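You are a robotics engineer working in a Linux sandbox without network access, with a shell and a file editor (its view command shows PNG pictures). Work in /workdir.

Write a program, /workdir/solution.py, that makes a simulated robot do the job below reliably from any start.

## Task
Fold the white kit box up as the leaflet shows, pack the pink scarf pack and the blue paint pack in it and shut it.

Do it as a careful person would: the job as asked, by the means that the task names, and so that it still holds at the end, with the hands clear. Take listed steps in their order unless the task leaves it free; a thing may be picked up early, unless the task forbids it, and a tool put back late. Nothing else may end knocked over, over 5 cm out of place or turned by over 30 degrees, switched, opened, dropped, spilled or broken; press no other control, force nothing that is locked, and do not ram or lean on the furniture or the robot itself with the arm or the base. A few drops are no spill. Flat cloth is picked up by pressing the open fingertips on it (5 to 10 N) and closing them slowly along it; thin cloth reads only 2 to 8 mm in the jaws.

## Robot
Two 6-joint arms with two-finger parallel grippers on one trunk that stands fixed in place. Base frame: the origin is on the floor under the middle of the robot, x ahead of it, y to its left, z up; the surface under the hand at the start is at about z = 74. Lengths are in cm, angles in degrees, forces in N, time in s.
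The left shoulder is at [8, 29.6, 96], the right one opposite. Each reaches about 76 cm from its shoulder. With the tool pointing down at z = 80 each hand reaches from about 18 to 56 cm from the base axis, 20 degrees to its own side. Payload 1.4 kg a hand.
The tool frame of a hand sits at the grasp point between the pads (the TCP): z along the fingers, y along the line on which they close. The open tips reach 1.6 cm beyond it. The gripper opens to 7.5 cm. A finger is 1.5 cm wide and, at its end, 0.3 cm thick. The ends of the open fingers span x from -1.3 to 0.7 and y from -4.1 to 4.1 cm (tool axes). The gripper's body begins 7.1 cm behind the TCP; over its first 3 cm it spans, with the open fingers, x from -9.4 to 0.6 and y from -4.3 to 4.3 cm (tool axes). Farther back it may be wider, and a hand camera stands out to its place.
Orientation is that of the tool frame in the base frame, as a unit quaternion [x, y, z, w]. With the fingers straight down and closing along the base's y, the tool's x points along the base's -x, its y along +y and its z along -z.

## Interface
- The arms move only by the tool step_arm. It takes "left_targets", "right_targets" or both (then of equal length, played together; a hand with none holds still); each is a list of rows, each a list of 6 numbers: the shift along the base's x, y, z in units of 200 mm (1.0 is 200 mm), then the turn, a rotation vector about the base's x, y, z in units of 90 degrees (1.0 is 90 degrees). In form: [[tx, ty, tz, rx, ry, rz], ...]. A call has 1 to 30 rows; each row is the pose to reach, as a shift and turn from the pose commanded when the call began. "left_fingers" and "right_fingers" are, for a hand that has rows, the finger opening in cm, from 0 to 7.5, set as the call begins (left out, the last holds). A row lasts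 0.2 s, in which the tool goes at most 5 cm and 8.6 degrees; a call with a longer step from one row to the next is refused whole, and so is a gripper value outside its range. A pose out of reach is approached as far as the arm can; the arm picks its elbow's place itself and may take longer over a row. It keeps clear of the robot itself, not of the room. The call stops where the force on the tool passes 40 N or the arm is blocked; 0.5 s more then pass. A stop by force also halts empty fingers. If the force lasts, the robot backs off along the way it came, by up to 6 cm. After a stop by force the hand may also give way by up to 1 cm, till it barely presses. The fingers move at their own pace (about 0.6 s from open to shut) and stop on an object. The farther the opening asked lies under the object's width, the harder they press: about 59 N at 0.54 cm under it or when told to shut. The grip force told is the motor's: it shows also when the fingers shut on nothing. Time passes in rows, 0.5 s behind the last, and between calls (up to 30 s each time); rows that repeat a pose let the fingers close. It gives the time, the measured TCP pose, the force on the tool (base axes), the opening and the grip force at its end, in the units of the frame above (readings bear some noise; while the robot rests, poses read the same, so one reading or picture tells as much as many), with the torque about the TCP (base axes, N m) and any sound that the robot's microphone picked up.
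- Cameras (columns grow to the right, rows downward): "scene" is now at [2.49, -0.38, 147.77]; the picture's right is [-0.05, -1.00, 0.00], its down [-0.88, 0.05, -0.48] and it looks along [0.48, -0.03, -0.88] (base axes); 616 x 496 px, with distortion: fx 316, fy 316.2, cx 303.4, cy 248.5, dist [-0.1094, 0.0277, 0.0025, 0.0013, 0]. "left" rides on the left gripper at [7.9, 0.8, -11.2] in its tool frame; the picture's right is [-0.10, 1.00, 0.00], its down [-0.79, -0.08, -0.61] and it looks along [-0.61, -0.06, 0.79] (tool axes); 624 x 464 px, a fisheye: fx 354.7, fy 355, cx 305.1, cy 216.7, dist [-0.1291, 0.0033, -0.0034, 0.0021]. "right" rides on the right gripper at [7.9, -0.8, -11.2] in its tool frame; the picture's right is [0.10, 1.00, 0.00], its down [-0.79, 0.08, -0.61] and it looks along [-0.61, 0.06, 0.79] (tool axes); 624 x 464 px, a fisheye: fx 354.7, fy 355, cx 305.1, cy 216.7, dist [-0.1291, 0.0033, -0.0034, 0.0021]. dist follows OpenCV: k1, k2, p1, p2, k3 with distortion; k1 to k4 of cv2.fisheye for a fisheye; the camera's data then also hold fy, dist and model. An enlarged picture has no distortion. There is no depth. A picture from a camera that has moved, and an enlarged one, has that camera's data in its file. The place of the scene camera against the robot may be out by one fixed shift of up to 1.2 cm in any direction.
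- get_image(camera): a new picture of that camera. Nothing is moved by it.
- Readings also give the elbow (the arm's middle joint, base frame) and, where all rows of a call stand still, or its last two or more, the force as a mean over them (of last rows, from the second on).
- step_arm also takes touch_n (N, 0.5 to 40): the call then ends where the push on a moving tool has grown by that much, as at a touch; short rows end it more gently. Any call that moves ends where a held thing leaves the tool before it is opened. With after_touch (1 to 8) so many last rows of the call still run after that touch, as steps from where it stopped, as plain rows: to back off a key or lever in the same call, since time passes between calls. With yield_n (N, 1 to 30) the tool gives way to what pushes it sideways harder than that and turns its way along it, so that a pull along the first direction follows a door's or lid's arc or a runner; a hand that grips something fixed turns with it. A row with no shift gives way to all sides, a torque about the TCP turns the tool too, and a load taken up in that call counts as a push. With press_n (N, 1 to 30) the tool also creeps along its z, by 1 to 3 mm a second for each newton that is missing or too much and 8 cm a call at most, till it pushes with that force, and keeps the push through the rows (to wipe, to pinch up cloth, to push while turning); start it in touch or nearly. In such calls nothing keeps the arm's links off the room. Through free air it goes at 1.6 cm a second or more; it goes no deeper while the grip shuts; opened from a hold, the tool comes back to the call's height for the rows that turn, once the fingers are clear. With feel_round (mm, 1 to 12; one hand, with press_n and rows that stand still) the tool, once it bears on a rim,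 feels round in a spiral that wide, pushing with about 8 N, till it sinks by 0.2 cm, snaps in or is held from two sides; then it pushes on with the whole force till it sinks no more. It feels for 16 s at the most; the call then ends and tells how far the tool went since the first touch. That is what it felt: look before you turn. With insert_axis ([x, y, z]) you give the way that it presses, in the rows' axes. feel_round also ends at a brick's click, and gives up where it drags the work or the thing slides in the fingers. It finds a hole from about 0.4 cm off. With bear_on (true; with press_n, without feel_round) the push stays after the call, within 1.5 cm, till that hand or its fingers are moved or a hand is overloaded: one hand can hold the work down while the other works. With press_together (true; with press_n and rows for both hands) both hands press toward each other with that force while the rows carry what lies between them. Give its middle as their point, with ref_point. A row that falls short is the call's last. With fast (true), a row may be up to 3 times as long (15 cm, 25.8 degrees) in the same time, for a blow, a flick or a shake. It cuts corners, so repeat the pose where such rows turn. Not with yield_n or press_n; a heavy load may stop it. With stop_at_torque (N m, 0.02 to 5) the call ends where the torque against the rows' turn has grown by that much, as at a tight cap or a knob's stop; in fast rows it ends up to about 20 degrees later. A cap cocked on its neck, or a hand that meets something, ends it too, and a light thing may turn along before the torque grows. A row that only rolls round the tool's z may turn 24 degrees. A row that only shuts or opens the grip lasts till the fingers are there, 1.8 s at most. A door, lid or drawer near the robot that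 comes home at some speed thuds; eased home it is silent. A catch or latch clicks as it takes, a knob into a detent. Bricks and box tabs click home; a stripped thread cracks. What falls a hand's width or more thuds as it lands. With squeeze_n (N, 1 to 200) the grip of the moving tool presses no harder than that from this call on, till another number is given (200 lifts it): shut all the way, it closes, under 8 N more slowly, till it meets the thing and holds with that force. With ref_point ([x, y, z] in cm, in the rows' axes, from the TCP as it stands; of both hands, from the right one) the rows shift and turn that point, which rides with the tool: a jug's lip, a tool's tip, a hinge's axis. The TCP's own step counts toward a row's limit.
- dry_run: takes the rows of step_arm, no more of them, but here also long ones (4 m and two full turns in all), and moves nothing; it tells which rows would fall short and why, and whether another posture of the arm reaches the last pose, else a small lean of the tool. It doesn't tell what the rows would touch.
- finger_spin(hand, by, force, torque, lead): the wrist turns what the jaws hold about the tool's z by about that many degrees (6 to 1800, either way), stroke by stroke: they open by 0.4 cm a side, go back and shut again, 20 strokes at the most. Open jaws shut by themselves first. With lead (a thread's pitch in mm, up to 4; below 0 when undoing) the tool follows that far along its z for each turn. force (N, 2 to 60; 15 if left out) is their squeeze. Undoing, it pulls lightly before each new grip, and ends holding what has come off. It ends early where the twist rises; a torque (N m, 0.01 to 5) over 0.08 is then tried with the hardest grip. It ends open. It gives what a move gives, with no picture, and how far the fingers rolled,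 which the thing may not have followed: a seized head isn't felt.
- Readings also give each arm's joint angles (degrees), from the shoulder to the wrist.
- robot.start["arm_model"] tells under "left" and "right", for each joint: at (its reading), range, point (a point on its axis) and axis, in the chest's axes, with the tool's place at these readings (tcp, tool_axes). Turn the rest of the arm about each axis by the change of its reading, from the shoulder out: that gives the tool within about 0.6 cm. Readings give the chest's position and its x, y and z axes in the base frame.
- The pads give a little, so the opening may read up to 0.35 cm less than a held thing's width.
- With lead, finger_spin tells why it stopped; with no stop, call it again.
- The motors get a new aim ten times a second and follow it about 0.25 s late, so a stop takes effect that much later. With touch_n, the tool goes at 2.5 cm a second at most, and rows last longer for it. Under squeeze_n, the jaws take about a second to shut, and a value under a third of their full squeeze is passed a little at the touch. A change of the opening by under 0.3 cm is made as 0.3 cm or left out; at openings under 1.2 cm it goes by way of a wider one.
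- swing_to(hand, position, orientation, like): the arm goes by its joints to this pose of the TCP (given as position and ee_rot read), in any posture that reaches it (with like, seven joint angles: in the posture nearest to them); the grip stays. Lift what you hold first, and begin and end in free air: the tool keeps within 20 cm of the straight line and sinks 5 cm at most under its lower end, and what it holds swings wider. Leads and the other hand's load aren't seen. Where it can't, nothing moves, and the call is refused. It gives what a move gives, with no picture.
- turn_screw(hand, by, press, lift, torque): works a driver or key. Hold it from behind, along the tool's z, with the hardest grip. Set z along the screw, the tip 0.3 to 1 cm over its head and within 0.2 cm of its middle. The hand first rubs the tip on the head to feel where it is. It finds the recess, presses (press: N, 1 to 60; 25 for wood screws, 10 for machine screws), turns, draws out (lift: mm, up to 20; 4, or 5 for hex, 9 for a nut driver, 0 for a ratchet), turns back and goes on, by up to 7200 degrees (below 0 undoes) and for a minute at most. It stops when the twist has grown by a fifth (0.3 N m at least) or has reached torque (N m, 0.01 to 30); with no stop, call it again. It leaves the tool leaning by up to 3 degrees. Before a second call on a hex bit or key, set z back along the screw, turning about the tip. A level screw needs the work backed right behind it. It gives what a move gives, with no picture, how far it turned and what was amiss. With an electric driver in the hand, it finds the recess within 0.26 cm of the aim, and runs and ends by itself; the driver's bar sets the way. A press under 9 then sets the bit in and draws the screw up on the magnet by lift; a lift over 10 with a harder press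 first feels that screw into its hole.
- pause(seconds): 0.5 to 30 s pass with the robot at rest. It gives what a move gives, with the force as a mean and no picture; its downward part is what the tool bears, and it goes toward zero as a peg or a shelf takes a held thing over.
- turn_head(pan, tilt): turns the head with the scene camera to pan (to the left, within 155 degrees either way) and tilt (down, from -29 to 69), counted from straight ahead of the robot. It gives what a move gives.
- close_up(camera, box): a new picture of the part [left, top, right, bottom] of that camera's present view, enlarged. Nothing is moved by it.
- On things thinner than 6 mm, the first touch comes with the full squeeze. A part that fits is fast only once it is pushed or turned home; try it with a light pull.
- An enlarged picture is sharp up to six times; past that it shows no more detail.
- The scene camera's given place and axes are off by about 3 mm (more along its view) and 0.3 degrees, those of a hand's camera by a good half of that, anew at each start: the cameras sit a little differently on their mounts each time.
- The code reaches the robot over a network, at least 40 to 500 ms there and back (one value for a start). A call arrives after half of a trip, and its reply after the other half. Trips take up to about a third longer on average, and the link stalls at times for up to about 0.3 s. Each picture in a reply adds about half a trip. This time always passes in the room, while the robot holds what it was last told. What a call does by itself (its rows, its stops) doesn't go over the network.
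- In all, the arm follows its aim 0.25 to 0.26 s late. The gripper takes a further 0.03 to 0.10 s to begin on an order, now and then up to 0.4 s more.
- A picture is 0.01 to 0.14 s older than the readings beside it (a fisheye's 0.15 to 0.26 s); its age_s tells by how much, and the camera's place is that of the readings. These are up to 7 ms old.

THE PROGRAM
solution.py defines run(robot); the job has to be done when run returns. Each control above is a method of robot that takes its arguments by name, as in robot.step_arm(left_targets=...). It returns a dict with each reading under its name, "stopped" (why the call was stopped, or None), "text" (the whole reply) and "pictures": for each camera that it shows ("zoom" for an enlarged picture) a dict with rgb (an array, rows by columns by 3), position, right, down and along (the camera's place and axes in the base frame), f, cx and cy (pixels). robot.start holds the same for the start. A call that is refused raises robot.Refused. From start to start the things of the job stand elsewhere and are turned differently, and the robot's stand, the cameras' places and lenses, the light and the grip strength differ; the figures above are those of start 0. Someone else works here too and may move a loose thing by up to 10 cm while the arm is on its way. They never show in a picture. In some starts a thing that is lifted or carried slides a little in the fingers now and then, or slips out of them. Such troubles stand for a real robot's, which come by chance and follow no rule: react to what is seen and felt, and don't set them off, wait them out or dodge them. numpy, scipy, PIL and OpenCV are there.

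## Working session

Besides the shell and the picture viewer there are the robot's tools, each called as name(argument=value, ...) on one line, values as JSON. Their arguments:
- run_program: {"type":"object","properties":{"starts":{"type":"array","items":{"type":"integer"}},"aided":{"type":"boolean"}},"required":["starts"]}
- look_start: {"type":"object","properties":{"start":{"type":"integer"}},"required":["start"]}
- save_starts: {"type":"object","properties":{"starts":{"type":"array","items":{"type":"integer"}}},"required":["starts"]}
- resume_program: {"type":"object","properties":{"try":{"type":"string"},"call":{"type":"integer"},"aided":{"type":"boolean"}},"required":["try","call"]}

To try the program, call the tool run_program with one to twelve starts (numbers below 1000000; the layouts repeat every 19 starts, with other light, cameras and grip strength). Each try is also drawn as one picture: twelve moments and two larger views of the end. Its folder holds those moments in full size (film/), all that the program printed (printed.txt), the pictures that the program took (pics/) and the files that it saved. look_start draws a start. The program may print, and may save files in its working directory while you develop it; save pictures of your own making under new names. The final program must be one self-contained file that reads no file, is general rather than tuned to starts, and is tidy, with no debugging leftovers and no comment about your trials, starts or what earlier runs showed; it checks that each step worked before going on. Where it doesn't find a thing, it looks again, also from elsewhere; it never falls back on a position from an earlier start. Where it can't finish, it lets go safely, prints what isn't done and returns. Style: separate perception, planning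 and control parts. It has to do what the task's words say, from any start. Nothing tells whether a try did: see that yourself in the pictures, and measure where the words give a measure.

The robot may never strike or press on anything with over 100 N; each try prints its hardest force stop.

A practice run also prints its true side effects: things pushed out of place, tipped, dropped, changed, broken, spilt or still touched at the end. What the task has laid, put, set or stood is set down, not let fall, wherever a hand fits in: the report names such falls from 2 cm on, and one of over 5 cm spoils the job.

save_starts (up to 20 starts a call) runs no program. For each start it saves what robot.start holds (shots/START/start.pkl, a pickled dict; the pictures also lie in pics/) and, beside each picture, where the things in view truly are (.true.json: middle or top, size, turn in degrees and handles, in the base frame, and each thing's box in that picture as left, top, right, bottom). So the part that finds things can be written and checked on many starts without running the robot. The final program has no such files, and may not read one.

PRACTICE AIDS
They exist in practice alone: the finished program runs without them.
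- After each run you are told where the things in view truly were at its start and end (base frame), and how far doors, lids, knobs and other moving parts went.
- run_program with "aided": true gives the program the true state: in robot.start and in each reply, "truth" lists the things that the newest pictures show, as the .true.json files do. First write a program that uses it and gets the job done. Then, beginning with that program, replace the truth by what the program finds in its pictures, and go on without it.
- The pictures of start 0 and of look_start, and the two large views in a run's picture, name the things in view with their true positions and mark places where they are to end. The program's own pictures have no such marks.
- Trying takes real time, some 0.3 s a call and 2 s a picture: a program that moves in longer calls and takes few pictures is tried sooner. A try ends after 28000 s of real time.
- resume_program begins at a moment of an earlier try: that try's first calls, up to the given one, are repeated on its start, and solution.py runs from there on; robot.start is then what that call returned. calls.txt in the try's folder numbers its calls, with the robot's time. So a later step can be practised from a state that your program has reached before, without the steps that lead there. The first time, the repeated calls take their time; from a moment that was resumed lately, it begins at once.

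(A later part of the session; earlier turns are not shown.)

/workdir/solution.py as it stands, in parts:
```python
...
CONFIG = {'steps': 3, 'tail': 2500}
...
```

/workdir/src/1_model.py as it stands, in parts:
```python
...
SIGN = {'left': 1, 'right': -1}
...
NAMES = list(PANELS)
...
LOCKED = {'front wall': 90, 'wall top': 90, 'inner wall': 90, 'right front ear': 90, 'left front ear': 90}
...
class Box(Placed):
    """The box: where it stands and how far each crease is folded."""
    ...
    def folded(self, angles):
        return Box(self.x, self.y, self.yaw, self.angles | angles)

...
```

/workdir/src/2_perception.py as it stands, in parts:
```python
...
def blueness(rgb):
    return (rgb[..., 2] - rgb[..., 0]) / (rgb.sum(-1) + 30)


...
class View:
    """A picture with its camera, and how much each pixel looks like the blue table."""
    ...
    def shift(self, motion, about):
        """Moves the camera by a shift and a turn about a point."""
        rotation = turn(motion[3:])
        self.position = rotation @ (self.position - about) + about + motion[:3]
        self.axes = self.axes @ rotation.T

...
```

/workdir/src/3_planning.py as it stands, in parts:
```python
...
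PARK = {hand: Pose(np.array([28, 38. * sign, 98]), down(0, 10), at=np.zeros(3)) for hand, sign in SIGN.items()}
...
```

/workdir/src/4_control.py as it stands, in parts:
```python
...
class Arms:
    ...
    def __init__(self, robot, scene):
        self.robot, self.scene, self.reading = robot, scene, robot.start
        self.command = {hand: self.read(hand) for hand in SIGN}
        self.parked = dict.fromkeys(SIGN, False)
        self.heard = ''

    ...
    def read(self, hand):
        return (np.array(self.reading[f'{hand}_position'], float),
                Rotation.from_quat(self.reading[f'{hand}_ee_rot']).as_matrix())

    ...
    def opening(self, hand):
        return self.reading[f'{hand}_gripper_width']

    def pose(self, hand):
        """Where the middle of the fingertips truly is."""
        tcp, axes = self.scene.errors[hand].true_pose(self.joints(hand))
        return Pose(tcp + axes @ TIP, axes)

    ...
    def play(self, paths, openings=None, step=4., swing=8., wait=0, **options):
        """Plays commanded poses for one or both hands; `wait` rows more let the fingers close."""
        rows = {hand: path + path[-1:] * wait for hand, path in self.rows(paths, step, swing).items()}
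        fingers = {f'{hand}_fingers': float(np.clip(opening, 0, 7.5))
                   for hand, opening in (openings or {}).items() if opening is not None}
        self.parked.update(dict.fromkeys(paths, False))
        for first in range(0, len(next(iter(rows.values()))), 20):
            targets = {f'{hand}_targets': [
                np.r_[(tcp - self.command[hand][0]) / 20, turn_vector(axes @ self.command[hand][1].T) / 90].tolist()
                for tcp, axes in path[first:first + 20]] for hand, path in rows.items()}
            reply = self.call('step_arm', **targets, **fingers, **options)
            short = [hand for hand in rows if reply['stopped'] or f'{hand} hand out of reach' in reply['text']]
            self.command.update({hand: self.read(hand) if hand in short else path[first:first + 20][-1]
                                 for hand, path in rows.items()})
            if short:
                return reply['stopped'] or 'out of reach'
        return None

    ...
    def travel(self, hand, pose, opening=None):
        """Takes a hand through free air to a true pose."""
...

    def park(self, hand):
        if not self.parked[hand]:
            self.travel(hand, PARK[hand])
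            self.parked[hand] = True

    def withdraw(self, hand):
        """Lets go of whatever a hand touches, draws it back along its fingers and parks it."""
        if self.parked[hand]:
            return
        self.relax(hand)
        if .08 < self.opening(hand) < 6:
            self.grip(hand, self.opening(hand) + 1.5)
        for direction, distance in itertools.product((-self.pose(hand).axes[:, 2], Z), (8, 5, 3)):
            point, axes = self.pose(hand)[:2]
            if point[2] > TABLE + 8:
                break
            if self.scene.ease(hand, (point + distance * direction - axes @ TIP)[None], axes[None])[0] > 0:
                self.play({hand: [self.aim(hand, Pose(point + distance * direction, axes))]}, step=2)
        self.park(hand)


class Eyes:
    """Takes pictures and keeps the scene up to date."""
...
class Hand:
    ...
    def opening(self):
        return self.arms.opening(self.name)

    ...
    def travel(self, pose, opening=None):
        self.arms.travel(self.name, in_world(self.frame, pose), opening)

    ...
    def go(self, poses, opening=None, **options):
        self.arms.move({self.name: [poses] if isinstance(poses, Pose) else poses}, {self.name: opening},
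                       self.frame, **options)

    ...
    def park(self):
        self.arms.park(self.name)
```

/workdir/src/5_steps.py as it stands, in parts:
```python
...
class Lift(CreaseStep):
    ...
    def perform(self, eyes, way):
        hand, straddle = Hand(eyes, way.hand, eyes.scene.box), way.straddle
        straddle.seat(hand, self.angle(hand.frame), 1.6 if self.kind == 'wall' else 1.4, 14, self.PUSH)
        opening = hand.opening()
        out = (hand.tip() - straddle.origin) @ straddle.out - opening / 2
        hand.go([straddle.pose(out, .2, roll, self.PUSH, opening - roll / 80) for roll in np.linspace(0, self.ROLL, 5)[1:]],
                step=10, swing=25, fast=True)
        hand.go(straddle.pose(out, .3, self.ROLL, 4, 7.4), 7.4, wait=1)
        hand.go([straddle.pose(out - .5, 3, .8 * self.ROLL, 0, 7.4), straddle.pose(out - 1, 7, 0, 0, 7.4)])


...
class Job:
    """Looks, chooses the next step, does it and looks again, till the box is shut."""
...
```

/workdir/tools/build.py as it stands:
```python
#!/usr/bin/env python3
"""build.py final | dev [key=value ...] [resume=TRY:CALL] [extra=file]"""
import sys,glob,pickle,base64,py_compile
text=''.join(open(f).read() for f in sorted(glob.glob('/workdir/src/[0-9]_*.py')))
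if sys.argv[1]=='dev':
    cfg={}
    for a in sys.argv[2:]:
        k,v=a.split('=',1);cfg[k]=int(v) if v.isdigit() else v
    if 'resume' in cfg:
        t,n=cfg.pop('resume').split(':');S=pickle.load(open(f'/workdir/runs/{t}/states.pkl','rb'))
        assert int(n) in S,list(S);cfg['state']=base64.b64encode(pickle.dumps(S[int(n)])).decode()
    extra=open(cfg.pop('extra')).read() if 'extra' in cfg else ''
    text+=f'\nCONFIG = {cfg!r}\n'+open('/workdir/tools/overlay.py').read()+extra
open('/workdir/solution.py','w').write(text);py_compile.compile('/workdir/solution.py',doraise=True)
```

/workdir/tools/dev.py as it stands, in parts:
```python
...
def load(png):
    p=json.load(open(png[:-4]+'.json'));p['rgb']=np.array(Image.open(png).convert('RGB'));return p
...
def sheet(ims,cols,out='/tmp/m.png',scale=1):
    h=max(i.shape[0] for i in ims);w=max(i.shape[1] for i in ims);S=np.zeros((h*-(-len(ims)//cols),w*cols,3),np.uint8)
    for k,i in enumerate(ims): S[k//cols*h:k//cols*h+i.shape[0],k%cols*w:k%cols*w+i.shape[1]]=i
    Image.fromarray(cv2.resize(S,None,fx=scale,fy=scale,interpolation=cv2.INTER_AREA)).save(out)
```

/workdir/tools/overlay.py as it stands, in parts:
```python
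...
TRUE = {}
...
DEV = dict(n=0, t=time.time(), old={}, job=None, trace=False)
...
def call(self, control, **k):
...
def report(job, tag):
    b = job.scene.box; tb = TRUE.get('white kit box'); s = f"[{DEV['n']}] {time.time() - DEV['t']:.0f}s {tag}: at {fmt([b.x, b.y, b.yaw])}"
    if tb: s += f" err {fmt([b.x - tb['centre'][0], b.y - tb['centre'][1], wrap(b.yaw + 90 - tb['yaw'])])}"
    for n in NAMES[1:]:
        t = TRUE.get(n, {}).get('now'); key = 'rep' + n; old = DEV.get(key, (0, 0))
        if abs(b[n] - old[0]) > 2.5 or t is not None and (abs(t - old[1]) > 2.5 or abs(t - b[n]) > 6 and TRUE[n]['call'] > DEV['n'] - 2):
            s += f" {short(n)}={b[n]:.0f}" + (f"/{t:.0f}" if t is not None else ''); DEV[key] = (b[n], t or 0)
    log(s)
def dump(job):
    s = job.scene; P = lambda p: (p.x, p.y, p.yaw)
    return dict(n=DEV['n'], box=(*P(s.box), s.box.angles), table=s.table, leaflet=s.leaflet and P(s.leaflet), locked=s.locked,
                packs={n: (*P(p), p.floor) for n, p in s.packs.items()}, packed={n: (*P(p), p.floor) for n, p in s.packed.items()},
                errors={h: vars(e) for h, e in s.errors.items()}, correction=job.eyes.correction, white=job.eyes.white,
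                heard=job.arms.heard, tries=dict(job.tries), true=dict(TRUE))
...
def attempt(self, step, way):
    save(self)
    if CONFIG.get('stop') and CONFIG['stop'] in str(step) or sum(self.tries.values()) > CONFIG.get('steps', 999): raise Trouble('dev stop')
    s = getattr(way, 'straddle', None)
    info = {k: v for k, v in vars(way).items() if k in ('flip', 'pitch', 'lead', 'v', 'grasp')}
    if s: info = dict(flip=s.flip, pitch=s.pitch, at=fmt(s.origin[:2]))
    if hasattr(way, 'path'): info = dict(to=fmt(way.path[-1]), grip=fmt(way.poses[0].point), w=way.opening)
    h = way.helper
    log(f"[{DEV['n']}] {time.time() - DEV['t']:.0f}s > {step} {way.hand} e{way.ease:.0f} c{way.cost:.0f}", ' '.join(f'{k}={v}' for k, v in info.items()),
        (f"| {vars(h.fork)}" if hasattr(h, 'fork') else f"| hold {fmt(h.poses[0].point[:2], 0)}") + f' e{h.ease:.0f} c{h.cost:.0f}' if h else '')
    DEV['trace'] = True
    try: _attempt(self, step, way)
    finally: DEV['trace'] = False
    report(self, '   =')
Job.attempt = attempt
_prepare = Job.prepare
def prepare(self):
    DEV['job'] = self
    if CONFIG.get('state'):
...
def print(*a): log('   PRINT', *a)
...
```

View /tmp/m.png

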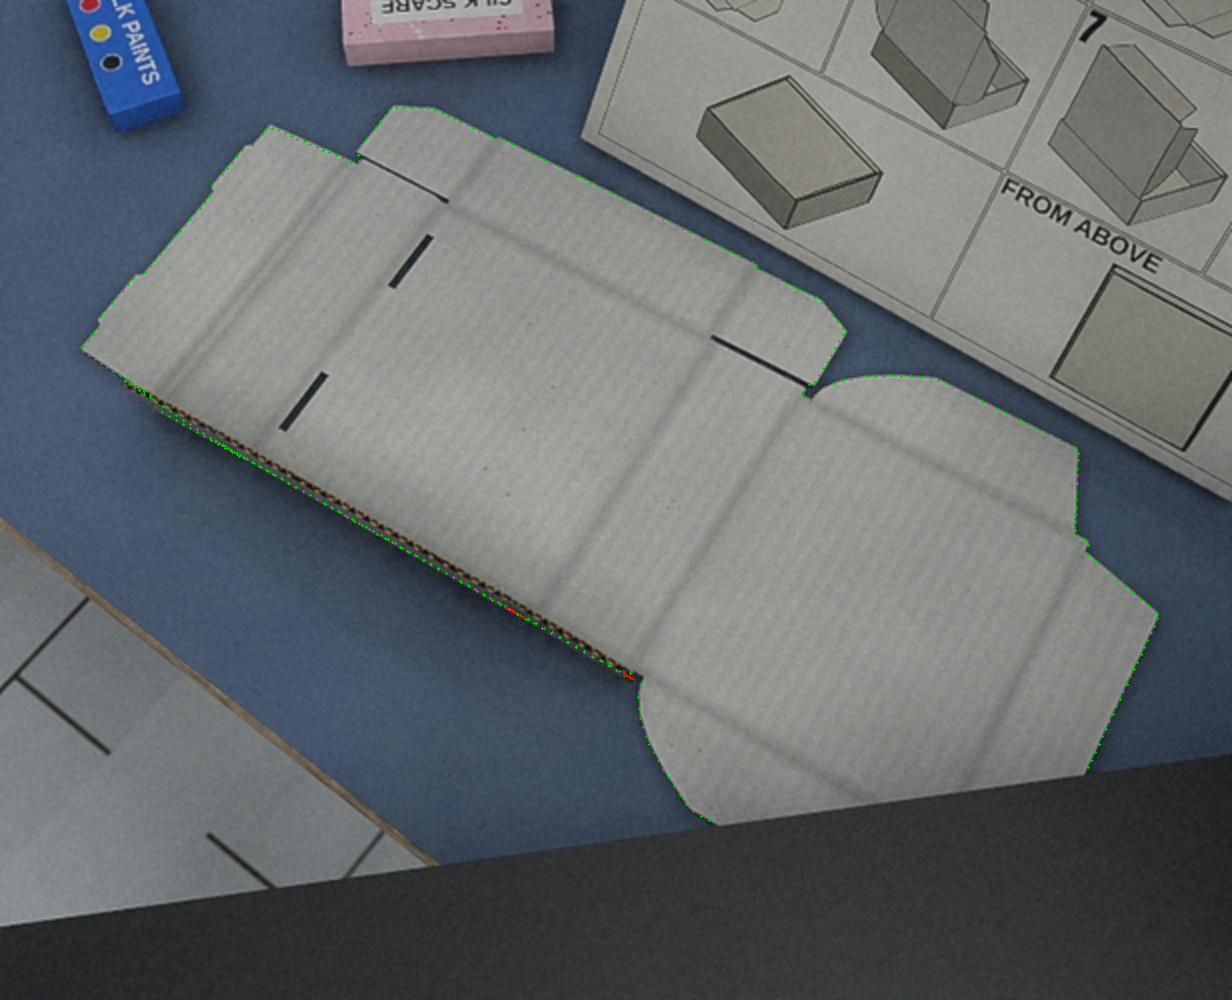

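```bash
cd /workdir && df -h . | tail -1; du -sh runs; cat > tools/ed.py <<'EOF'
import glob
def sub(old,new,n=1):
    hits=[(f,open(f).read()) for f in sorted(glob.glob('/workdir/src/*.py'))+['/workdir/tools/overlay.py']]
    hits=[(f,s) for f,s in hits if old in s]
    assert sum(s.count(old) for f,s in hits)==n,(old,[(f,s.count(old)) for f,s in hits])
    for f,s in hits: open(f,'w').write(s.replace(old,new))
def between(a,b,new):
    hits=[(f,open(f).read()) for f in sorted(glob.glob('/workdir/src/*.py'))+['/workdir/tools/overlay.py']]
    hits=[(f,s) for f,s in hits if a in s];assert len(hits)==1 and hits[0][1].count(a)==1,a
    f,s=hits[0];i=s.index(a);j=s.index(b,i+len(a)) if b else len(s);open(f,'w').write(s[:i]+new+s[j:])
EOF
cat > /tmp/e.py <<'EOF'
exec(open('/workdir/tools/ed.py').read())
sub('''        hand.go(straddle.pose(out, .3, self.ROLL, 4, 7.4), 7.4, wait=1)
''','''        hand.go(straddle.pose(out, .3, self.ROLL, 4, hand.opening()))
        hand.go(straddle.pose(out, .5, self.ROLL, 0, 7.4), 7.4, wait=1)
''')
sub('''        self.parked = dict.fromkeys(SIGN, False)
''','''        self.parked, self.adrift = dict.fromkeys(SIGN, False), set()
''')
sub('''            if short:
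                return reply''','''            if short:
                self.adrift.update(short)
                return reply''')
sub('''            self.travel(hand, PARK[hand])
''','''            self.travel(hand, PARK[hand])
            if hand in self.adrift:
                tcp, axes = self.command[hand]
                self.call('swing_to', hand=hand, position=tcp.tolist(),
                          orientation=Rotation.from_matrix(axes).as_quat().tolist())
                self.adrift.remove(hand)
''')
sub('''        """Lets go of whatever''','''        """Lets go of whatever''')
sub('''    def park(self, hand):
        if not''','''    def park(self, hand):
        """Parks a hand; after a stop, when the command is known only roughly, it is given anew as a whole pose."""
        if not''')
sub('''    report(self, '   =')
''','''    report(self, '   =')
    if CONFIG.get('cheat'):
        s = self.scene
        s.box = s.box.folded({n: TRUE[n]['now'] for n in NAMES[1:] if n in TRUE and not (s.locked and n in LOCKED)})
''')
sub('''_prepare = Job.prepare
''','''LOOKS = []
_look = Eyes.look
def look(self, box, doubts=()):
    zoom, views = self.zoom, []
    self.zoom = lambda *a, **k: views.append(zoom(*a, **k)) or views[-1]
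    try: _look(self, box, doubts)
    finally:
        del self.zoom
        b = self.scene.box
        LOOKS.append(dict(n=DEV['n'], hashes=[int(v.picture['rgb'].sum()) for v in views], before=(box.x, box.y, box.yaw, box.angles), doubts=doubts,
                          after=(b.x, b.y, b.yaw, b.angles), true=dict(TRUE), arms=views[-1].arms, correction=self.correction,
                          white=self.white['scene'], locked=self.scene.locked))
        pickle.dump(LOOKS, open('looks.pkl', 'wb'))
Eyes.look = look
_prepare = Job.prepare
''')
EOF
python3 /tmp/e.py; tools/build.py dev cheat=1 tail=300
```

```text
/dev/vda        252G  2.0G   80G   3% /
509M	runs
```

run_program(starts=[16,13], aided=true)

```text
start 16: the program ran to its end; ended at 454 s after 267 calls; force stops 0; side effects: none; picture: runs/063_start16/film.png
truly, at the start (base frame, cm): white kit box middle [40.0, -0.3, 74.1], turned 141.0 degrees; pink scarf pack middle [65.1, -1.8, 75.0], turned 87.0 degrees; white kit box inside top [39.9, -0.4, 74.3], turned 141.0 degrees; blue paint pack middle [65.9, 16.3, 74.9], turned -165.0 degrees; white kit box back wall middle [33.3, -8.7, 74.1], turned to -0.0 degrees (shut 90.0, open 0.0); white kit box right front ear middle [38.0, 15.1, 74.1], turned to -0.0 degrees (shut 90.0, open 0.0); white kit box lid middle [26.9, -16.6, 74.1], turned to 0.0 degrees (shut 90.0, open 0.0); white kit box right back ear middle [24.6, -1.6, 74.1], turned to 0.0 degrees (shut 90.0, open 0.0); white kit box right side middle [31.2, 6.7, 74.1], turned to 0.0 degrees (shut 90.0, open 0.0); white kit box left back ear middle [42.0, -15.7, 74.1], turned to 0.0 degrees (shut 90.0, open 0.0); white kit box right lid wing middle [18.7, -10.5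, 74.1], turned to 0.0 degrees (shut 90.0, open 0.0); white kit box left lid wing middle [34.6, -23.3, 74.1], turned to 0.0 degrees (shut 90.0, open 0.0); white kit box front wall middle [46.7, 8.0, 74.1], turned to -0.0 degrees (shut 90.0, open 0.0); white kit box wall top middle [48.5, 10.3, 74.1], turned to -0.0 degrees (shut 90.0, open 0.0); white kit box inner wall middle [50.3, 12.5, 74.1], turned to -0.0 degrees (shut 90.0, open 0.0); white kit box lid flap middle [20.8, -24.2, 74.1], turned to 0.0 degrees (shut 90.0, open 0.0)
truly, at the end (base frame, cm): white kit box middle [34.1, -7.7, 74.2], turned 142.0 degrees; pink scarf pack middle [65.1, -1.8, 75.0], turned 87.0 degrees; white kit box inside top [34.0, -7.9, 74.3], turned 142.0 degrees; blue paint pack middle [65.9, 16.3, 74.9], turned -165.0 degrees; white kit box left lid wing middle [29.0, -30.7, 74.2], turned to 1.3 degrees (shut 90.0, open 0.0); kit box leaflet middle [49.0, -30.0, 87.3], turned -132.0 degrees; white kit box lid flap middle [15.2, -31.9, 74.2], turned to 0.0 degrees (shut 90.0, open 0.0); white kit box left back ear middle [34.8, -21.8, 76.6], turned to -0.7 degrees (shut 90.0, open 0.0); white kit box lid middle [21.2, -24.2, 74.1], turned to 0.0 degrees (shut 90.0, open 0.0); white kit box back wall middle [27.5, -16.2, 74.2], turned to -0.0 degrees (shut 90.0, open 0.0); white kit box right lid wing middle [13.0, -18.2, 74.2], turned to 0.0 degrees (shut 90.0, open 0.0); white kit box left side middle [41.4, -13.4, 76.7], turned to 77.6 degrees (shut 90.0, open 0.0); white kit box right back ear middle [20.3, -10.4, 76.6], turned to -0.9 degrees (shut 90.0, open 0.0); white kit box right front ear middle [34.5, 3.6, 77.2], turned to 62.4 degrees (shut 90.0, open 0.0); white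 kit box right side middle [26.9, -2.0, 76.7], turned to 77.4 degrees (shut 90.0, open 0.0); white kit box inner wall middle [44.3, 5.2, 74.2], turned to -0.0 degrees (shut 90.0, open 0.0)
truly, parts that move: white kit box back wall turns from 90 (shut) to 0 (open) degrees: -0 at the start, -0.8 to 1.2 on the way, -0 at the end; white kit box right front ear turns from 90 (shut) to 0 (open) degrees: -0 at the start, -6.8 to 112.5 on the way, 62.4 at the end; white kit box lid turns from 90 (shut) to 0 (open) degrees: 0 at the start, -0.5 to 0.4 on the way, 0 at the end; white kit box right back ear turns from 90 (shut) to 0 (open) degrees: 0 at the start, -7.1 to 0.2 on the way, -0.9 at the end; white kit box right side turns from 90 (shut) to 0 (open) degrees: 0 at the start, 0 to 139.5 on the way, 77.4 at the end; white kit box left back ear turns from 90 (shut) to 0 (open) degrees: 0 at the start, -7.3 to 0.1 on the way, -0.7 at the end; white kit box right lid wing turns from 90 (shut) to 0 (open) degrees: 0 at the start, -0.3 to 0.7 on the way, 0 at the end; white kit box left lid wing turns from 90 (shut) to 0 (open) degrees: 0 at the start, 0 to 1.4 on the way, 1.3 at the end
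r in: a pose is out of reach; looking again
[267] 355s    =: at (34.2 -7.9 52.2) err (0.1 -0.2 0.2)
   PRINT Stopped: could not fold the left front ear in. Not done: fold the left front ear in, fold the right back ear in, fold the right back ear in, fold the left back ear in, fold the left back ear

start 13: the program ran to its end; ended at 1213 s after 631 calls; force stops 0; side effects: none; picture: runs/063_start13/film.png
truly, at the start (base frame, cm): white kit box middle [43.2, -8.0, 74.1], turned 135.0 degrees; pink scarf pack middle [57.3, 15.2, 75.0], turned 109.0 degrees; white kit box inside top [43.1, -8.1, 74.3], turned 135.0 degrees; blue paint pack middle [69.4, 18.1, 74.9], turned 127.0 degrees; white kit box back wall middle [35.6, -15.6, 74.1], turned to -0.0 degrees (shut 90.0, open 0.0); white kit box right back ear middle [27.7, -7.7, 74.1], turned to 0.0 degrees (shut 90.0, open 0.0); white kit box lid middle [28.5, -22.9, 74.1], turned to 0.0 degrees (shut 90.0, open 0.0); white kit box right lid wing middle [21.0, -16.0, 74.1], turned to 0.0 degrees (shut 90.0, open 0.0); white kit box right side middle [35.2, -0.1, 74.1], turned to 0.0 degrees (shut 90.0, open 0.0); white kit box right front ear middle [42.8, 7.5, 74.1], turned to -0.0 degrees (shut 90.0, open 0.0); white kit box left back ear middle [43.7, -23.5, 74.1], turned to 0.0 degrees (shut 90.0, open 0.0); white kit box left lid wing middle [35.5, -30.3, 74.1], turned to 0.0 degrees (shut 90.0, open 0.0); white kit box lid flap middle [21.6, -29.8, 74.1], turned to 0.0 degrees (shut 90.0, open 0.0); white kit box left side middle [51.2, -15.9, 74.1], turned to 0.0 degrees (shut 90.0, open 0.0); white kit box front wall middle [50.7, -0.4, 74.1], turned to -0.0 degrees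 (shut 90.0, open 0.0); white kit box wall top middle [52.8, 1.7, 74.1], turned to -0.0 degrees (shut 90.0, open 0.0)
truly, at the end (base frame, cm): white kit box middle [36.2, -14.6, 74.5], turned 148.0 degrees; pink scarf pack middle [59.9, 17.9, 75.0], turned 142.0 degrees; white kit box inside top [36.1, -14.8, 74.7], turned 148.0 degrees; blue paint pack middle [69.4, 18.1, 74.9], turned 127.0 degrees; white kit box left lid wing middle [33.8, -38.1, 74.2], turned to 1.1 degrees (shut 90.0, open 0.0); white kit box lid middle [25.3, -32.5, 74.1], turned to 4.0 degrees (shut 90.0, open 0.0); white kit box lid flap middle [20.2, -40.8, 74.2], turned to 0.2 degrees (shut 90.0, open 0.0); white kit box left back ear middle [37.3, -24.8, 77.4], turned to 85.3 degrees (shut 90.0, open 0.0); white kit box back wall middle [30.6, -23.8, 74.3], turned to -3.9 degrees (shut 90.0, open 0.0); white kit box right back ear middle [26.4, -18.1, 77.7], turned to 84.4 degrees (shut 90.0, open 0.0); white kit box right lid wing middle [16.5, -27.4, 74.2], turned to 1.2 degrees (shut 90.0, open 0.0); white kit box left side middle [43.9, -19.4, 77.1], turned to 81.9 degrees (shut 90.0, open 0.0); white kit box right side middle [28.3, -9.8, 77.0], turned to 74.4 degrees (shut 90.0, open 0.0); kit box leaflet middle [62.8, -27.2, 87.3], turned -130.0 degrees; white kit box left front ear middle [46.6, -10.2, 77.4], turned to 61.4 degrees (shut 90.0, open 0.0); white kit box right front ear middle [35.2, -3.2, 77.7], turned to 61.6 degrees (shut 90.0, open 0.0)
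truly, parts that move: white kit box back wall turns from 90 (shut) to 0 (open) degrees: -0 at the start, -5.5 to 3.1 on the way, -3.9 at the end; white kit box right back ear turns from 90 (shut) to 0 (open) degrees: 0 at the start, -8.4 to 149.2 on the way, 84.4 at the end; white kit box lid turns from 90 (shut) to 0 (open) degrees: 0 at the start, -0.3 to 5.4 on the way, 4 at the end; white kit box right lid wing turns from 90 (shut) to 0 (open) degrees: 0 at the start, 0 to 1.4 on the way, 1.2 at the end; white kit box right side turns from 90 (shut) to 0 (open) degrees: 0 at the start, 0 to 140.2 on the way, 74.4 at the end; white kit box right front ear turns from 90 (shut) to 0 (open) degrees: -0 at the start, -8.2 to 113.5 on the way, 61.6 at the end; white kit box left back ear turns from 90 (shut) to 0 (open) degrees: 0 at the start, -22.2 to 148.6 on the way, 85.3 at the end; white kit box left lid wing turns from 90 (shut) to 0 (open) degrees: 0 at the start, 0 to 1.4 on the way, 1.1 at the end
6.0 -14.0 57.5) grip=(0.0 -9.0 2.9) w=3.5 
[631] 958s    =: at (36.0 -14.1 58.3) err (-0.2 0.5 0.3)
   PRINT Stopped: could not fold the right side up. Not done: fold the right side up, lift the inner wall, fold the right front ear in, fold the left front ear in, raise the front wall, roll the front
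```

```bash
cd /workdir && grep -v '^      ' runs/063_start16/log.txt | cut -c1-150 | head -48; echo; grep -v '^      ' runs/063_start13/log.txt | cut -c1-150
```

```text
   cal left 14 misfit (1.8 1.1 1.0 1.9 1.2 1.6 1.6 2.7 3.3 1.9 2.1 2.0 1.9 2.2) off (-0.6 -0.1 -0.1 -0.5 -1.6 2.5) shift (0.39 -0.20 -0.27)
   cal right 14 misfit (2.7 1.7 2.4 1.9 3.0 1.9 1.1 2.1 2.8 1.3 4.7 4.1 1.8 2.4) off (0.2 -0.1 0.6 -0.5 0.1 1.3) shift (0.76 -0.27 -0.36)
[71] 102s prepared: at (40.0 -0.5 51.2) err (0.0 -0.2 0.2)
   leaflet (41.6 -23.4 -43.3) ([49.0, -30.0, 87.3], -132.0)
   pink scarf pack (65.1 -2.0 87.6) ([65.1, -1.8, 75.0], 87.0)
   blue paint pack (65.9 16.1 14.7) ([65.9, 16.3, 74.9], -165.0)
[71] 102s > lift the right side right e14 c0 flip=1 pitch=0 at=(0.0 8.7) 
[82] 118s    =: at (39.9 -0.3 51.3) err (0.1 -0.2 0.3) BW=-3/0 L=3/-0 RS=5/8
[82] 118s > lift the right side right e14 c0 flip=1 pitch=0 at=(0.0 8.7) 
[93] 135s    =: at (40.7 -1.0 50.7) err (0.1 -0.2 -0.3) RS=29/30
[93] 135s > fold the right side up right e22 c6 flip=1 pitch=10 at=(0.0 8.7) 
[106] 155s    =: at (41.4 -0.9 50.4) err (0.0 -0.2 0.4) RS=74/78 RFE=3/-1
[106] 156s > slide the box left e30 c0 to=(38.0 2.0 56.4) grip=(0.0 9.2 2.9) w=3.5 
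[116] 168s    =: at (38.1 2.0 56.4) err (0.1 -0.2 0.4) RS=77/78 RFE=-1/-1
[116] 168s > lift the left side right e20 c3 flip=-1 pitch=5 at=(0.0 -8.7) 
[126] 180s    =: at (38.3 2.0 56.4) err (0.0 -0.1 0.4) LS=17/16
[126] 180s > lift the left side right e19 c3 flip=-1 pitch=5 at=(0.0 -8.7) 
   [132] STOP stopped in row 2 (right hand): the held thing left the tool; the comma
[138] 194s    =: at (37.0 2.7 57.7) err (0.1 -0.1 -0.3) RFE=2/-1 LS=26/27
[138] 194s > fold the left side up right e21 c3 flip=-1 pitch=5 at=(0.0 -8.7) 
[150] 212s    =: at (37.0 3.1 57.4) err (0.1 -0.2 0.4) LS=80/78
[150] 213s > slide the box left e27 c0 to=(34.0 -8.0 51.4) grip=(0.0 9.3 2.8) w=3.5 
[160] 228s    =: at (33.9 -7.7 52.0) err (-0.0 -0.2 -0.0) L=-0/-0
[160] 228s > fold the right side up right e21 c0 flip=1 pitch=0 at=(0.0 8.7) 
[172] 246s    =: at (34.2 -7.9 52.0) err (0.1 -0.2 0.0)
[172] 246s > fold the right front ear in left e30 c0 flip=1 pitch=0 lead=0 | hold (-16 -6) e23 c3
[188] 272s    =: at (34.1 -7.9 52.2) err (0.0 -0.2 0.2) RFE=63/62
[188] 272s > fold the left front ear in left e15 c22 flip=-1 pitch=30 lead=40 | hold (-16 -6) e23 c3
   PRINT fold the left front ear in: a pose is out of reach; looking again
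[197] 282s    =: at (34.2 -7.9 52.1) err (0.1 -0.2 0.1)
[197] 282s > fold the left front ear in left e14 c22 flip=-1 pitch=30 lead=40 | hold (-16 -6) e23 c3
   PRINT fold the left front ear in: a pose is out of reach; looking again
[206] 290s    =: at (34.2 -7.9 52.1) err (0.1 -0.2 0.1)
[206] 290s > fold the left front ear in left e14 c22 flip=-1 pitch=30 lead=40 | hold (-16 -6) e23 c3
   PRINT fold the left front ear in: a pose is out of reach; looking again
[215] 299s    =: at (34.2 -7.9 52.2) err (0.1 -0.2 0.2)
[215] 299s > fold the left front ear in left e15 c22 flip=-1 pitch=30 lead=40 | hold (-16 -6) e23 c3
   PRINT fold the left front ear in: a pose is out of reach; looking again
[224] 309s    =: at (34.2 -7.9 52.1) err (0.1 -0.2 0.1)
[224] 309s > fold the left front ear in left e14 c22 flip=-1 pitch=30 lead=40 | hold (-16 -6) e23 c3
   PRINT fold the left front ear in: a pose is out of reach; looking again
[232] 317s    =: at (34.1 -7.9 52.2) err (0.0 -0.2 0.2)
[232] 317s > fold the left front ear in left e15 c22 flip=-1 pitch=30 lead=40 | hold (-16 -6) e23 c3
   PRINT fold the left front ear in: a pose is out of reach; looking again
[241] 328s    =: at (34.2 -7.9 52.2) err (0.1 -0.2 0.2)
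[241] 328s > fold the left front ear in left e15 c22 flip=-1 pitch=30 lead=40 | hold (-16 -6) e23 c3
   PRINT fold the left front ear in: a pose is out of reach; looking again
[250] 337s    =: at (34.1 -7.9 52.2) err (0.0 -0.2 0.2)

   cal left 14 misfit (2.4 1.6 1.8 2.9 4.0 3.1 2.8 1.8 2.7 2.7 3.8 1.0 2.4 3.1) off (0.1 -0.3 0.1 1.1 0.2 1.8) shift (0.84 0.50 -0.22)
   cal right 14 misfit (2.6 4.3 4.5 2.1 2.8 2.3 1.9 2.3 3.2 5.0 2.5 3.0 1.5 1.6) off (-0.1 -0.0 0.3 0.3 0.4 -2.5) shift (0.33 0.97 -0.32)
[72] 112s prepared: at (42.8 -7.5 45.2) err (-0.4 0.5 0.2)
   leaflet (53.9 -18.9 -46.0) ([61.2, -26.5, 87.3], -134.0)
   blue paint pack (69.1 18.5 127.1) ([69.4, 18.1, 74.9], 127.0)
   pink scarf pack (57.0 15.5 109.1) ([57.3, 15.2, 75.0], 109.0)
[72] 112s > lift the right side right e26 c3 flip=1 pitch=5 at=(0.0 8.7) 
[82] 127s    =: at (42.6 -7.1 45.4) err (-0.3 0.5 -0.6) RS=2/3
[82] 127s > lift the right side right e26 c3 flip=1 pitch=5 at=(0.0 8.7) 
[92] 142s    =: at (42.3 -6.8 45.7) err (-0.4 0.5 -0.3) RS=8/9
[92] 142s > lift the right side right e27 c3 flip=1 pitch=5 at=(0.0 8.7) 
[102] 154s    =: at (42.8 -7.4 44.9) err (-0.3 0.5 -0.1) RS=27/28
[102] 154s > fold the right side up right e25 c6 flip=1 pitch=10 at=(0.0 8.7) 
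[114] 172s    =: at (43.1 -7.4 44.6) err (-0.4 0.6 -0.4) RS=72/78 RFE=4/-1
[114] 173s > slide the box left e30 c0 to=(40.0 -4.0 50.6) grip=(0.0 9.2 2.9) w=3.5 
[124] 185s    =: at (40.1 -4.1 50.3) err (-0.3 0.5 0.3) RS=77/78 RFE=-0/-1
[124] 185s > lift the left side right e18 c0 flip=-1 pitch=0 at=(0.0 -8.7) 
[134] 195s    =: at (40.2 -4.1 50.3) err (-0.3 0.5 0.3) LS=10/9
[134] 195s > lift the left side right e18 c0 flip=-1 pitch=0 at=(0.0 -8.7) 
[144] 206s    =: at (40.3 -4.2 50.3) err (-0.3 0.5 0.3) LS=27/27
[144] 206s > fold the left side up right e27 c3 flip=-1 pitch=5 at=(0.0 -8.7) 
[156] 225s    =: at (40.2 -3.9 50.3) err (-0.3 0.5 -0.7) LS=80/78
[156] 225s > fold the right front ear in left e30 c0 flip=1 pitch=0 lead=0 | hold (-16 -6) e30 c2
[172] 252s    =: at (40.2 -3.9 50.4) err (-0.3 0.5 -0.6) RFE=64/63
[172] 253s > slide the box right e27 c0 to=(36.0 -8.0 62.4) grip=(0.0 9.3 2.9) w=3.5 
[182] 267s    =: at (36.2 -8.1 62.0) err (-0.4 0.5 -0.0) RS=72/76
[182] 267s > fold the right side up right e14 c6 flip=1 pitch=5 at=(-3.0 8.7) 
[194] 287s    =: at (37.6 -7.3 61.7) err (-0.2 0.5 -0.3) FW=-1/-6 RS=72/78 RFE=3/44 LS=75/75 LFE=-3/-1
[194] 287s > fold the left side up right e27 c3 flip=-1 pitch=5 at=(0.0 -8.7) 
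[206] 310s    =: at (37.4 -7.1 62.6) err (-0.3 0.5 -0.4) RS=78/78 RFE=46/45 LS=79/78
[206] 310s > fold the right front ear in left e30 c0 flip=1 pitch=0 lead=0 | hold (-21 -6) e22 c2
[222] 337s    =: at (37.4 -7.1 62.6) err (-0.3 0.5 -0.4) RFE=66/64
[222] 337s > fold the right side up right e16 c9 flip=1 pitch=10 at=(-3.0 8.7) 
[234] 358s    =: at (38.7 -6.1 62.6) err (-0.2 0.5 -0.4) RS=71/78 RFE=3/39
[234] 358s > fold the right front ear in left e30 c0 flip=1 pitch=0 lead=0 | hold (-16 0) e24 c2
[250] 385s    =: at (38.7 -6.1 62.6) err (-0.2 0.5 -0.4) RS=77/77 RFE=64/63
[250] 385s > fold the right side up right e14 c9 flip=1 pitch=10 at=(-3.0 8.7) 
[262] 406s    =: at (39.6 -5.7 61.9) err (-0.2 0.5 -0.1) RS=71/78 RFE=3/23
[262] 406s > fold the right front ear in left e30 c0 flip=1 pitch=0 lead=0 | hold (-16 0) e30 c2
[278] 435s    =: at (39.6 -5.7 61.9) err (-0.2 0.5 -0.1) RS=77/77 RFE=65/63
[278] 435s > fold the right side up right e13 c9 flip=1 pitch=10 at=(-3.0 8.7) 
[290] 453s    =: at (40.8 -5.0 61.9) err (-0.3 0.5 -0.1) RS=71/78 RFE=3/37
[290] 453s > fold the right front ear in left e30 c0 flip=1 pitch=0 lead=0 | hold (-16 0) e30 c2
[306] 479s    =: at (40.8 -4.9 61.8) err (-0.3 0.6 -0.2) RS=77/76 RFE=64/63
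[306] 479s > fold the right side up right e15 c9 flip=1 pitch=15 at=(0.0 8.7) 
[318] 499s    =: at (42.1 -4.4 61.6) err (-0.3 0.5 -0.4) RFE=33/31
[318] 499s > fold the right front ear in left e30 c0 flip=1 pitch=0 lead=0 | hold (-21 0) e27 c2
[334] 527s    =: at (42.1 -4.4 61.6) err (-0.3 0.5 -0.4) RFE=64/62
[334] 527s > fold the right side up right e19 c12 flip=1 pitch=20 at=(0.0 8.7) 
[346] 548s    =: at (43.2 -3.4 61.8) err (-0.3 0.5 -0.2) RS=70/78 RFE=4/29
[346] 548s > fold the right front ear in left e30 c0 flip=1 pitch=0 lead=0 | hold (-21 0) e30 c2
[362] 574s    =: at (43.2 -3.4 61.8) err (-0.3 0.5 -0.2) RS=77/77 RFE=64/63
[362] 574s > fold the right side up right e18 c12 flip=1 pitch=20 at=(0.0 8.7) 
[374] 593s    =: at (44.6 -2.9 60.9) err (-0.3 0.5 -0.1) RFE=38/36
[374] 593s > fold the left side up right e13 c6 flip=-1 pitch=10 at=(0.0 -8.7) 
[386] 612s    =: at (44.3 -2.5 62.2) err (-0.3 0.5 0.2)
[386] 612s > fold the right front ear in left e30 c0 flip=1 pitch=0 lead=0 | hold (-21 0) e30 c2
[402] 637s    =: at (44.3 -2.4 62.2) err (-0.3 0.5 0.2) RFE=64/63
[402] 637s > fold the right side up right e20 c15 flip=1 pitch=25 at=(0.0 8.7) 
[414] 656s    =: at (45.6 -1.7 62.2) err (-0.3 0.4 -0.8) RFE=36/35
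[414] 656s > fold the right front ear in left e30 c0 flip=1 pitch=0 lead=0 | hold (-26 0) e30 c2
[430] 681s    =: at (45.5 -1.6 62.2) err (-0.4 0.5 -0.8) RFE=64/63
[430] 682s > fold the right back ear in left e30 c0 flip=1 pitch=0 lead=0 | hold (-26 0) e27 c2
[447] 708s    =: at (45.5 -1.6 62.3) err (-0.3 0.5 -0.7) RBE=62/63
[447] 708s > fold the right back ear in left e30 c0 flip=1 pitch=0 lead=0 | hold (-26 0) e27 c2
[463] 734s    =: at (45.5 -1.6 62.3) err (-0.3 0.5 -0.7) RBE=83/84
[463] 734s > fold the left back ear in right e19 c13 flip=-1 pitch=15 lead=20 | hold (12 0) e30 c2
[479] 761s    =: at (45.5 -1.6 62.3) err (-0.3 0.5 -0.7) LBE=62/63
[479] 762s > slide the box right e27 c6 to=(32.0 -10.0 68.3) grip=(0.0 -9.3 2.9) w=3.5 
[489] 776s    =: at (32.3 -9.6 68.1) err (-0.2 0.6 0.1) RS=73/77
[489] 776s > fold the left side up right e27 c3 flip=-1 pitch=0 at=(-3.0 -8.7) 
[501] 796s    =: at (32.6 -10.1 69.5) err (-0.3 0.5 -0.5) FW=-2/-3 BW=-1/-3 L=1/3 LS=83/83 LFE=-6/-6 LBE=0/-0
[501] 796s > fold the left front ear in left e30 c16 flip=-1 pitch=30 lead=20 | hold (-26 -6) e25 c3
[517] 823s    =: at (32.7 -10.1 69.3) err (-0.2 0.6 -0.7) LFE=62/62
[517] 824s > fold the left back ear in right e28 c4 flip=-1 pitch=0 lead=0 | hold (16 -6) e30 c2
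[533] 846s    =: at (32.7 -10.1 69.5) err (-0.3 0.6 -0.5) LBE=62/63
[533] 846s > fold the left back ear in right e23 c4 flip=-1 pitch=0 lead=0 | hold (16 -6) e30 c2
[549] 868s    =: at (32.7 -10.1 69.5) err (-0.3 0.6 -0.5) LBE=84/84
[549] 868s > fold the left back ear in right e23 c4 flip=-1 pitch=0 lead=0 | hold (16 -6) e30 c2
[565] 889s    =: at (32.7 -10.1 69.4) err (-0.2 0.5 -0.6) LBE=87/86
[565] 889s > lift the inner wall right e24 c2 flip=1 pitch=0 at=(13.9 1.8) 
[575] 900s    =: at (32.8 -10.1 69.3) err (-0.2 0.5 0.3) WT=3/2
[575] 900s > lift the inner wall right e23 c2 flip=1 pitch=0 at=(13.9 1.8) 
[585] 910s    =: at (32.8 -10.0 69.1) err (-0.3 0.5 0.1)
[585] 910s > lift the inner wall right e23 c2 flip=1 pitch=0 at=(13.9 1.8) 
[595] 921s    =: at (32.9 -9.9 69.0) err (-0.2 0.6 0.0) WT=8/12 IW=3/-0
[595] 921s > lift the inner wall right e23 c2 flip=1 pitch=0 at=(13.9 1.8) 
[605] 931s    =: at (32.4 -11.3 68.9) err (-0.3 0.5 -0.1) FW=1/-4 WT=11/22 IW=5/1
[605] 931s > fold the right back ear in left e13 c9 flip=1 pitch=-15 lead=20 | hold (-26 -6) e25 c3
   PRINT fold the right back ear in: a pose is out of reach; looking again
[621] 948s    =: at (32.6 -11.0 69.5) err (-0.2 0.6 -0.5) WT=21/22 IW=-0/1 RS=74/74
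[621] 949s > slide the box right e25 c0 to=(36.0 -14.0 57.5) grip=(0.0 -9.0 2.9) w=3.5 
[631] 958s    =: at (36.0 -14.1 58.3) err (-0.2 0.5 0.3)
   PRINT Stopped: could not fold the right side up. Not done: fold the right side up, lift the inner wall, fold the right front ear in, fold the left 
```

```bash
cd /workdir && cat > /tmp/v1.py <<'EOF'
import pickle
L=pickle.load(open('/workdir/runs/063_start13/looks.pkl','rb'));old=None
for l in L:
    t=l['true'];x=[(t[n]['centre'],t[n]['yaw']) for n in ('kit box leaflet','pink scarf pack') if n in t]
    if x!=old: print(l['n'],x,t['kit box leaflet']['call'],t['pink scarf pack']['call'])
    old=x
print(t['kit box leaflet'])
EOF
python3 /tmp/v1.py; grep -A14 '^\[565\].*>' runs/063_start13/log.txt | cut -c1-150;  grep -A14 '^\[72\].*>' runs/063_start13/log.txt | cut -c1-150; grep -A12 '^\[222\].*>' runs/063_start13/log.txt | cut -c1-150
```

```text
39 [([61.2, -26.5, 87.3], -134.0), ([57.3, 15.2, 75.0], 109.0)] 39 39
194 [([61.6, -26.6, 87.3], -133.0), ([57.3, 15.2, 75.0], 109.0)] 194 194
234 [([61.9, -26.8, 87.3], -132.0), ([57.3, 15.2, 75.0], 109.0)] 234 234
262 [([62.1, -26.8, 87.3], -132.0), ([57.3, 15.2, 75.0], 109.0)] 262 262
290 [([62.2, -26.9, 87.3], -131.0), ([57.4, 15.4, 75.0], 111.0)] 290 290
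318 [([62.4, -27.0, 87.3], -131.0), ([58.2, 16.2, 75.0], 119.0)] 318 318
346 [([62.7, -27.1, 87.3], -130.0), ([58.7, 16.8, 75.0], 126.0)] 346 346
374 [([62.7, -27.1, 87.3], -130.0), ([59.3, 17.3, 75.0], 134.0)] 374 374
414 [([62.8, -27.2, 87.3], -130.0), ([59.9, 17.9, 75.0], 142.0)] 414 414
{'name': 'kit box leaflet', 'centre': [62.8, -27.2, 87.3], 'size': [42.0, 19.3, 26.5], 'yaw': -130.0, 'tilt': 0, 'foot_top_z': [74.0, 100.5], 'call': 631}
[565] 889s > lift the inner wall right e24 c2 flip=1 pitch=0 at=(13.9 1.8) 
      [566] r (12.1 1.9 7.1)(19.5 1.9 7.2) F (-6 2 -0) box (-0.4 -0.4 0.4) 1 
      [568] r (11.6 1.9 -0.2)(19.0 1.9 -0.5) F (-1 0 18) box (-0.5 -0.4 0.3) 1 FW=1
      [569] r (11.7 1.8 -0.2)(18.8 1.8 -0.4) F (3 -1 16) box (-0.4 -0.4 0.3) -0 
      [570] r (11.3 2.0 -0.1)(14.8 1.9 3.5) F (0 0 18) box (-0.2 -0.4 0.3) -0 IW=-1
      [571] r (11.7 1.9 0.5)(13.8 1.8 2.7) F (-0 1 0) box (-0.2 -0.4 0.4) -0 FW=-2
      [572] r (11.9 1.7 0.6)(16.7 1.7 6.2) F (1 0 -2) box (-0.3 -0.5 0.4) -0 
      [573] r (10.6 1.8 7.1)(18.0 1.8 7.1) F (-7 4 -0) box (-0.3 -0.5 0.4) -0 
      [574] r (-31.0 -7.0 22.5)(-24.1 -4.5 22.5) F (1 -3 2) box (-0.3 -0.5 0.4) -0 
[575] 900s    =: at (32.8 -10.1 69.3) err (-0.2 0.5 0.3) WT=3/2
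[575] 900s > lift the inner wall right e23 c2 flip=1 pitch=0 at=(13.9 1.8) 
      [576] r (12.0 1.9 7.0)(19.4 1.9 7.1) F (5 -4 -0) box (-0.4 -0.4 0.4) -0 
      [578] r (11.6 1.8 -0.2)(18.9 1.8 -0.5) F (1 -1 17) box (-0.4 -0.4 0.3) -0 FW=1
      [579] r (11.7 1.7 -0.2)(18.8 1.7 -0.4) F (4 -1 15) box (-0.3 -0.4 0.3) -0 
      [580] r (11.5 2.0 -0.0)(14.6 2.0 3.1) F (0 -1 16) box (-0.3 -0.5 0.3) -0 
[72] 112s > lift the right side right e26 c3 flip=1 pitch=5 at=(0.0 8.7) 
      [73] r (-0.1 7.0 7.2)(-0.1 14.5 7.2) F (-7 0 0) box (-0.1 -0.7 0.1) -0 
      [75] r (-0.7 6.9 -0.1)(-0.7 14.4 -0.3) F (2 -0 16) box (-0.1 -0.7 0.1) -0 
      [76] r (-0.6 7.3 -0.1)(-0.7 13.8 -0.3) F (5 2 16) box (-0.1 -0.4 0.1) 1 
      [77] r (-0.5 7.5 -0.0)(-0.5 8.3 0.7) F (3 -3 12) box (-0.0 -0.3 0.1) 1 RS=3
      [78] r (-0.3 7.4 0.3)w0.00 F (-6 4 4) box (-0.0 -0.2 0.1) 1 
      [79] r (-0.3 7.7 0.5)(-0.2 12.5 6.1) F (3 -2 -1) box (-0.0 -0.2 0.1) 1 
      [80] r (-0.0 6.2 6.8)(-0.1 13.6 6.8) F (2 -0 -1) box (-0.0 -0.2 0.1) 1 
      [81] r (-34.5 -14.0 22.5)(-29.2 -8.7 22.4) F (3 -4 2) box (-0.0 -0.2 0.1) 1 
[82] 127s    =: at (42.6 -7.1 45.4) err (-0.3 0.5 -0.6) RS=2/3
[82] 127s > lift the right side right e26 c3 flip=1 pitch=5 at=(0.0 8.7) 
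      [83] r (-0.1 6.9 7.2)(-0.1 14.3 7.2) F (1 1 1) box (-0.1 -0.6 0.1) 1 
      [85] r (-0.6 6.9 -0.1)(-0.7 14.3 -0.3) F (4 1 17) box (-0.1 -0.6 0.1) 1 
      [86] r (-0.6 7.3 -0.1)(-0.7 13.9 -0.3) F (-1 2 16) box (-0.1 -0.3 0.1) 1 
      [87] r (-0.5 7.5 0.0)(-0.5 8.1 0.6) F (-5 3 15) box (-0.0 -0.2 0.1) 1 RS=9
[222] 337s > fold the right side up right e16 c9 flip=1 pitch=10 at=(-3.0 8.7) 
      [223] r (-3.0 8.0 7.2)(-2.9 10.5 7.2) F (-1 -0 1) box (-0.4 -0.5 0.3) 0 
      [225] r (-3.7 8.2 0.2)(-3.7 10.7 0.2) F (-1 0 7) box (-0.4 -0.5 0.2) 0 FW=-1
      [226] r (-3.7 8.9 0.2)w0.26 F (-1 2 6) box (-0.4 -0.2 0.2) 0 RS=88
      [227] r (-3.5 8.8 0.3)w0.19 F (-1 2 0) box (-0.2 -0.3 0.2) 0 FW=-3
      [228] r (-1.0 5.2 2.4)(-1.2 6.5 3.7) F (5 3 20) box (2.6 -3.9 2.0) 0 BW=3 FW=-23 IW=7 L=3 RFE=59 RS=105 WT=11
      [230] r (-2.0 8.2 0.8)w0.21 F (3 -1 4) box (1.1 -1.1 0.3) 0 FW=-4 IW=1 L=-0 RFE=39 RS=89 WT=2
      [231] r (-2.8 7.2 0.4)(-2.8 9.7 0.4) F (2 -1 2) box (1.1 -1.1 0.3) 0 RS=78
      [232] r (-3.1 7.6 8.0)(-3.1 10.1 8.0) F (5 -3 -1) box (1.1 -1.1 0.3) 0 
      [233] r (-32.8 -6.6 22.4)(-30.5 -5.4 22.4) F (1 -0 -1) box (1.1 -1.1 0.3) 0 
[234] 358s    =: at (38.7 -6.1 62.6) err (-0.2 0.5 -0.4) RS=71/78 RFE=3/39
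[234] 358s > fold the right front ear in left e30 c0 flip=1 pitch=0 lead=0 | hold (-16 0) e24 c2
      [235] r (-15.9 -0.1 8.4)w0.00 F (-1 -1 2) box (-0.4 -0.5 0.3) 0 
```

```bash
cd /workdir && cat >> tools/dev.py <<'EOF'
def short(n): return ''.join(w[0] for w in n.split()).upper()
def looks_of(run):
    run='/workdir/runs/'+run;L=pickle.load(open(run+'/looks.pkl','rb'))
    if not os.path.exists(run+'/hash.pkl'):
        pickle.dump({int(np.array(Image.open(f).convert('RGB')).sum()):f for f in glob.glob(run+'/pics/*zoom.png')},open(run+'/hash.pkl','wb'))
    H=pickle.load(open(run+'/hash.pkl','rb'))
    for l in L: l['png']=H.get(l['hashes'][-1]);l['run']=run[14:]
    return [l for l in L if l['png']]
def view_of(l):
    v=View(load(l['png']),l['arms'],l['white']);v.shift(l['correction'],v.position);return v
def true_box(l): return Box(*l['after'][:3],{n:l['true'][n]['now'] if n in l['true'] else l['after'][3][n] for n in NAMES[1:]})
EOF
cat > /tmp/v1.py <<'EOF'
exec(open('/workdir/tools/dev.py').read())
ims=[]
for run,n in (('063_start13',234),('063_start13',605),('063_start16',188)):
    l=[l for l in looks_of(run) if l['n']==n][0];v=view_of(l)
    b=-blueness(v.rgb);ims+=[v.picture['rgb'],np.repeat(np.uint8(np.clip(128+b*1200,0,255))[...,None],3,2)]
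sheet(ims,2)
EOF
python3 /tmp/v1.py
```

```text
(no output)
```

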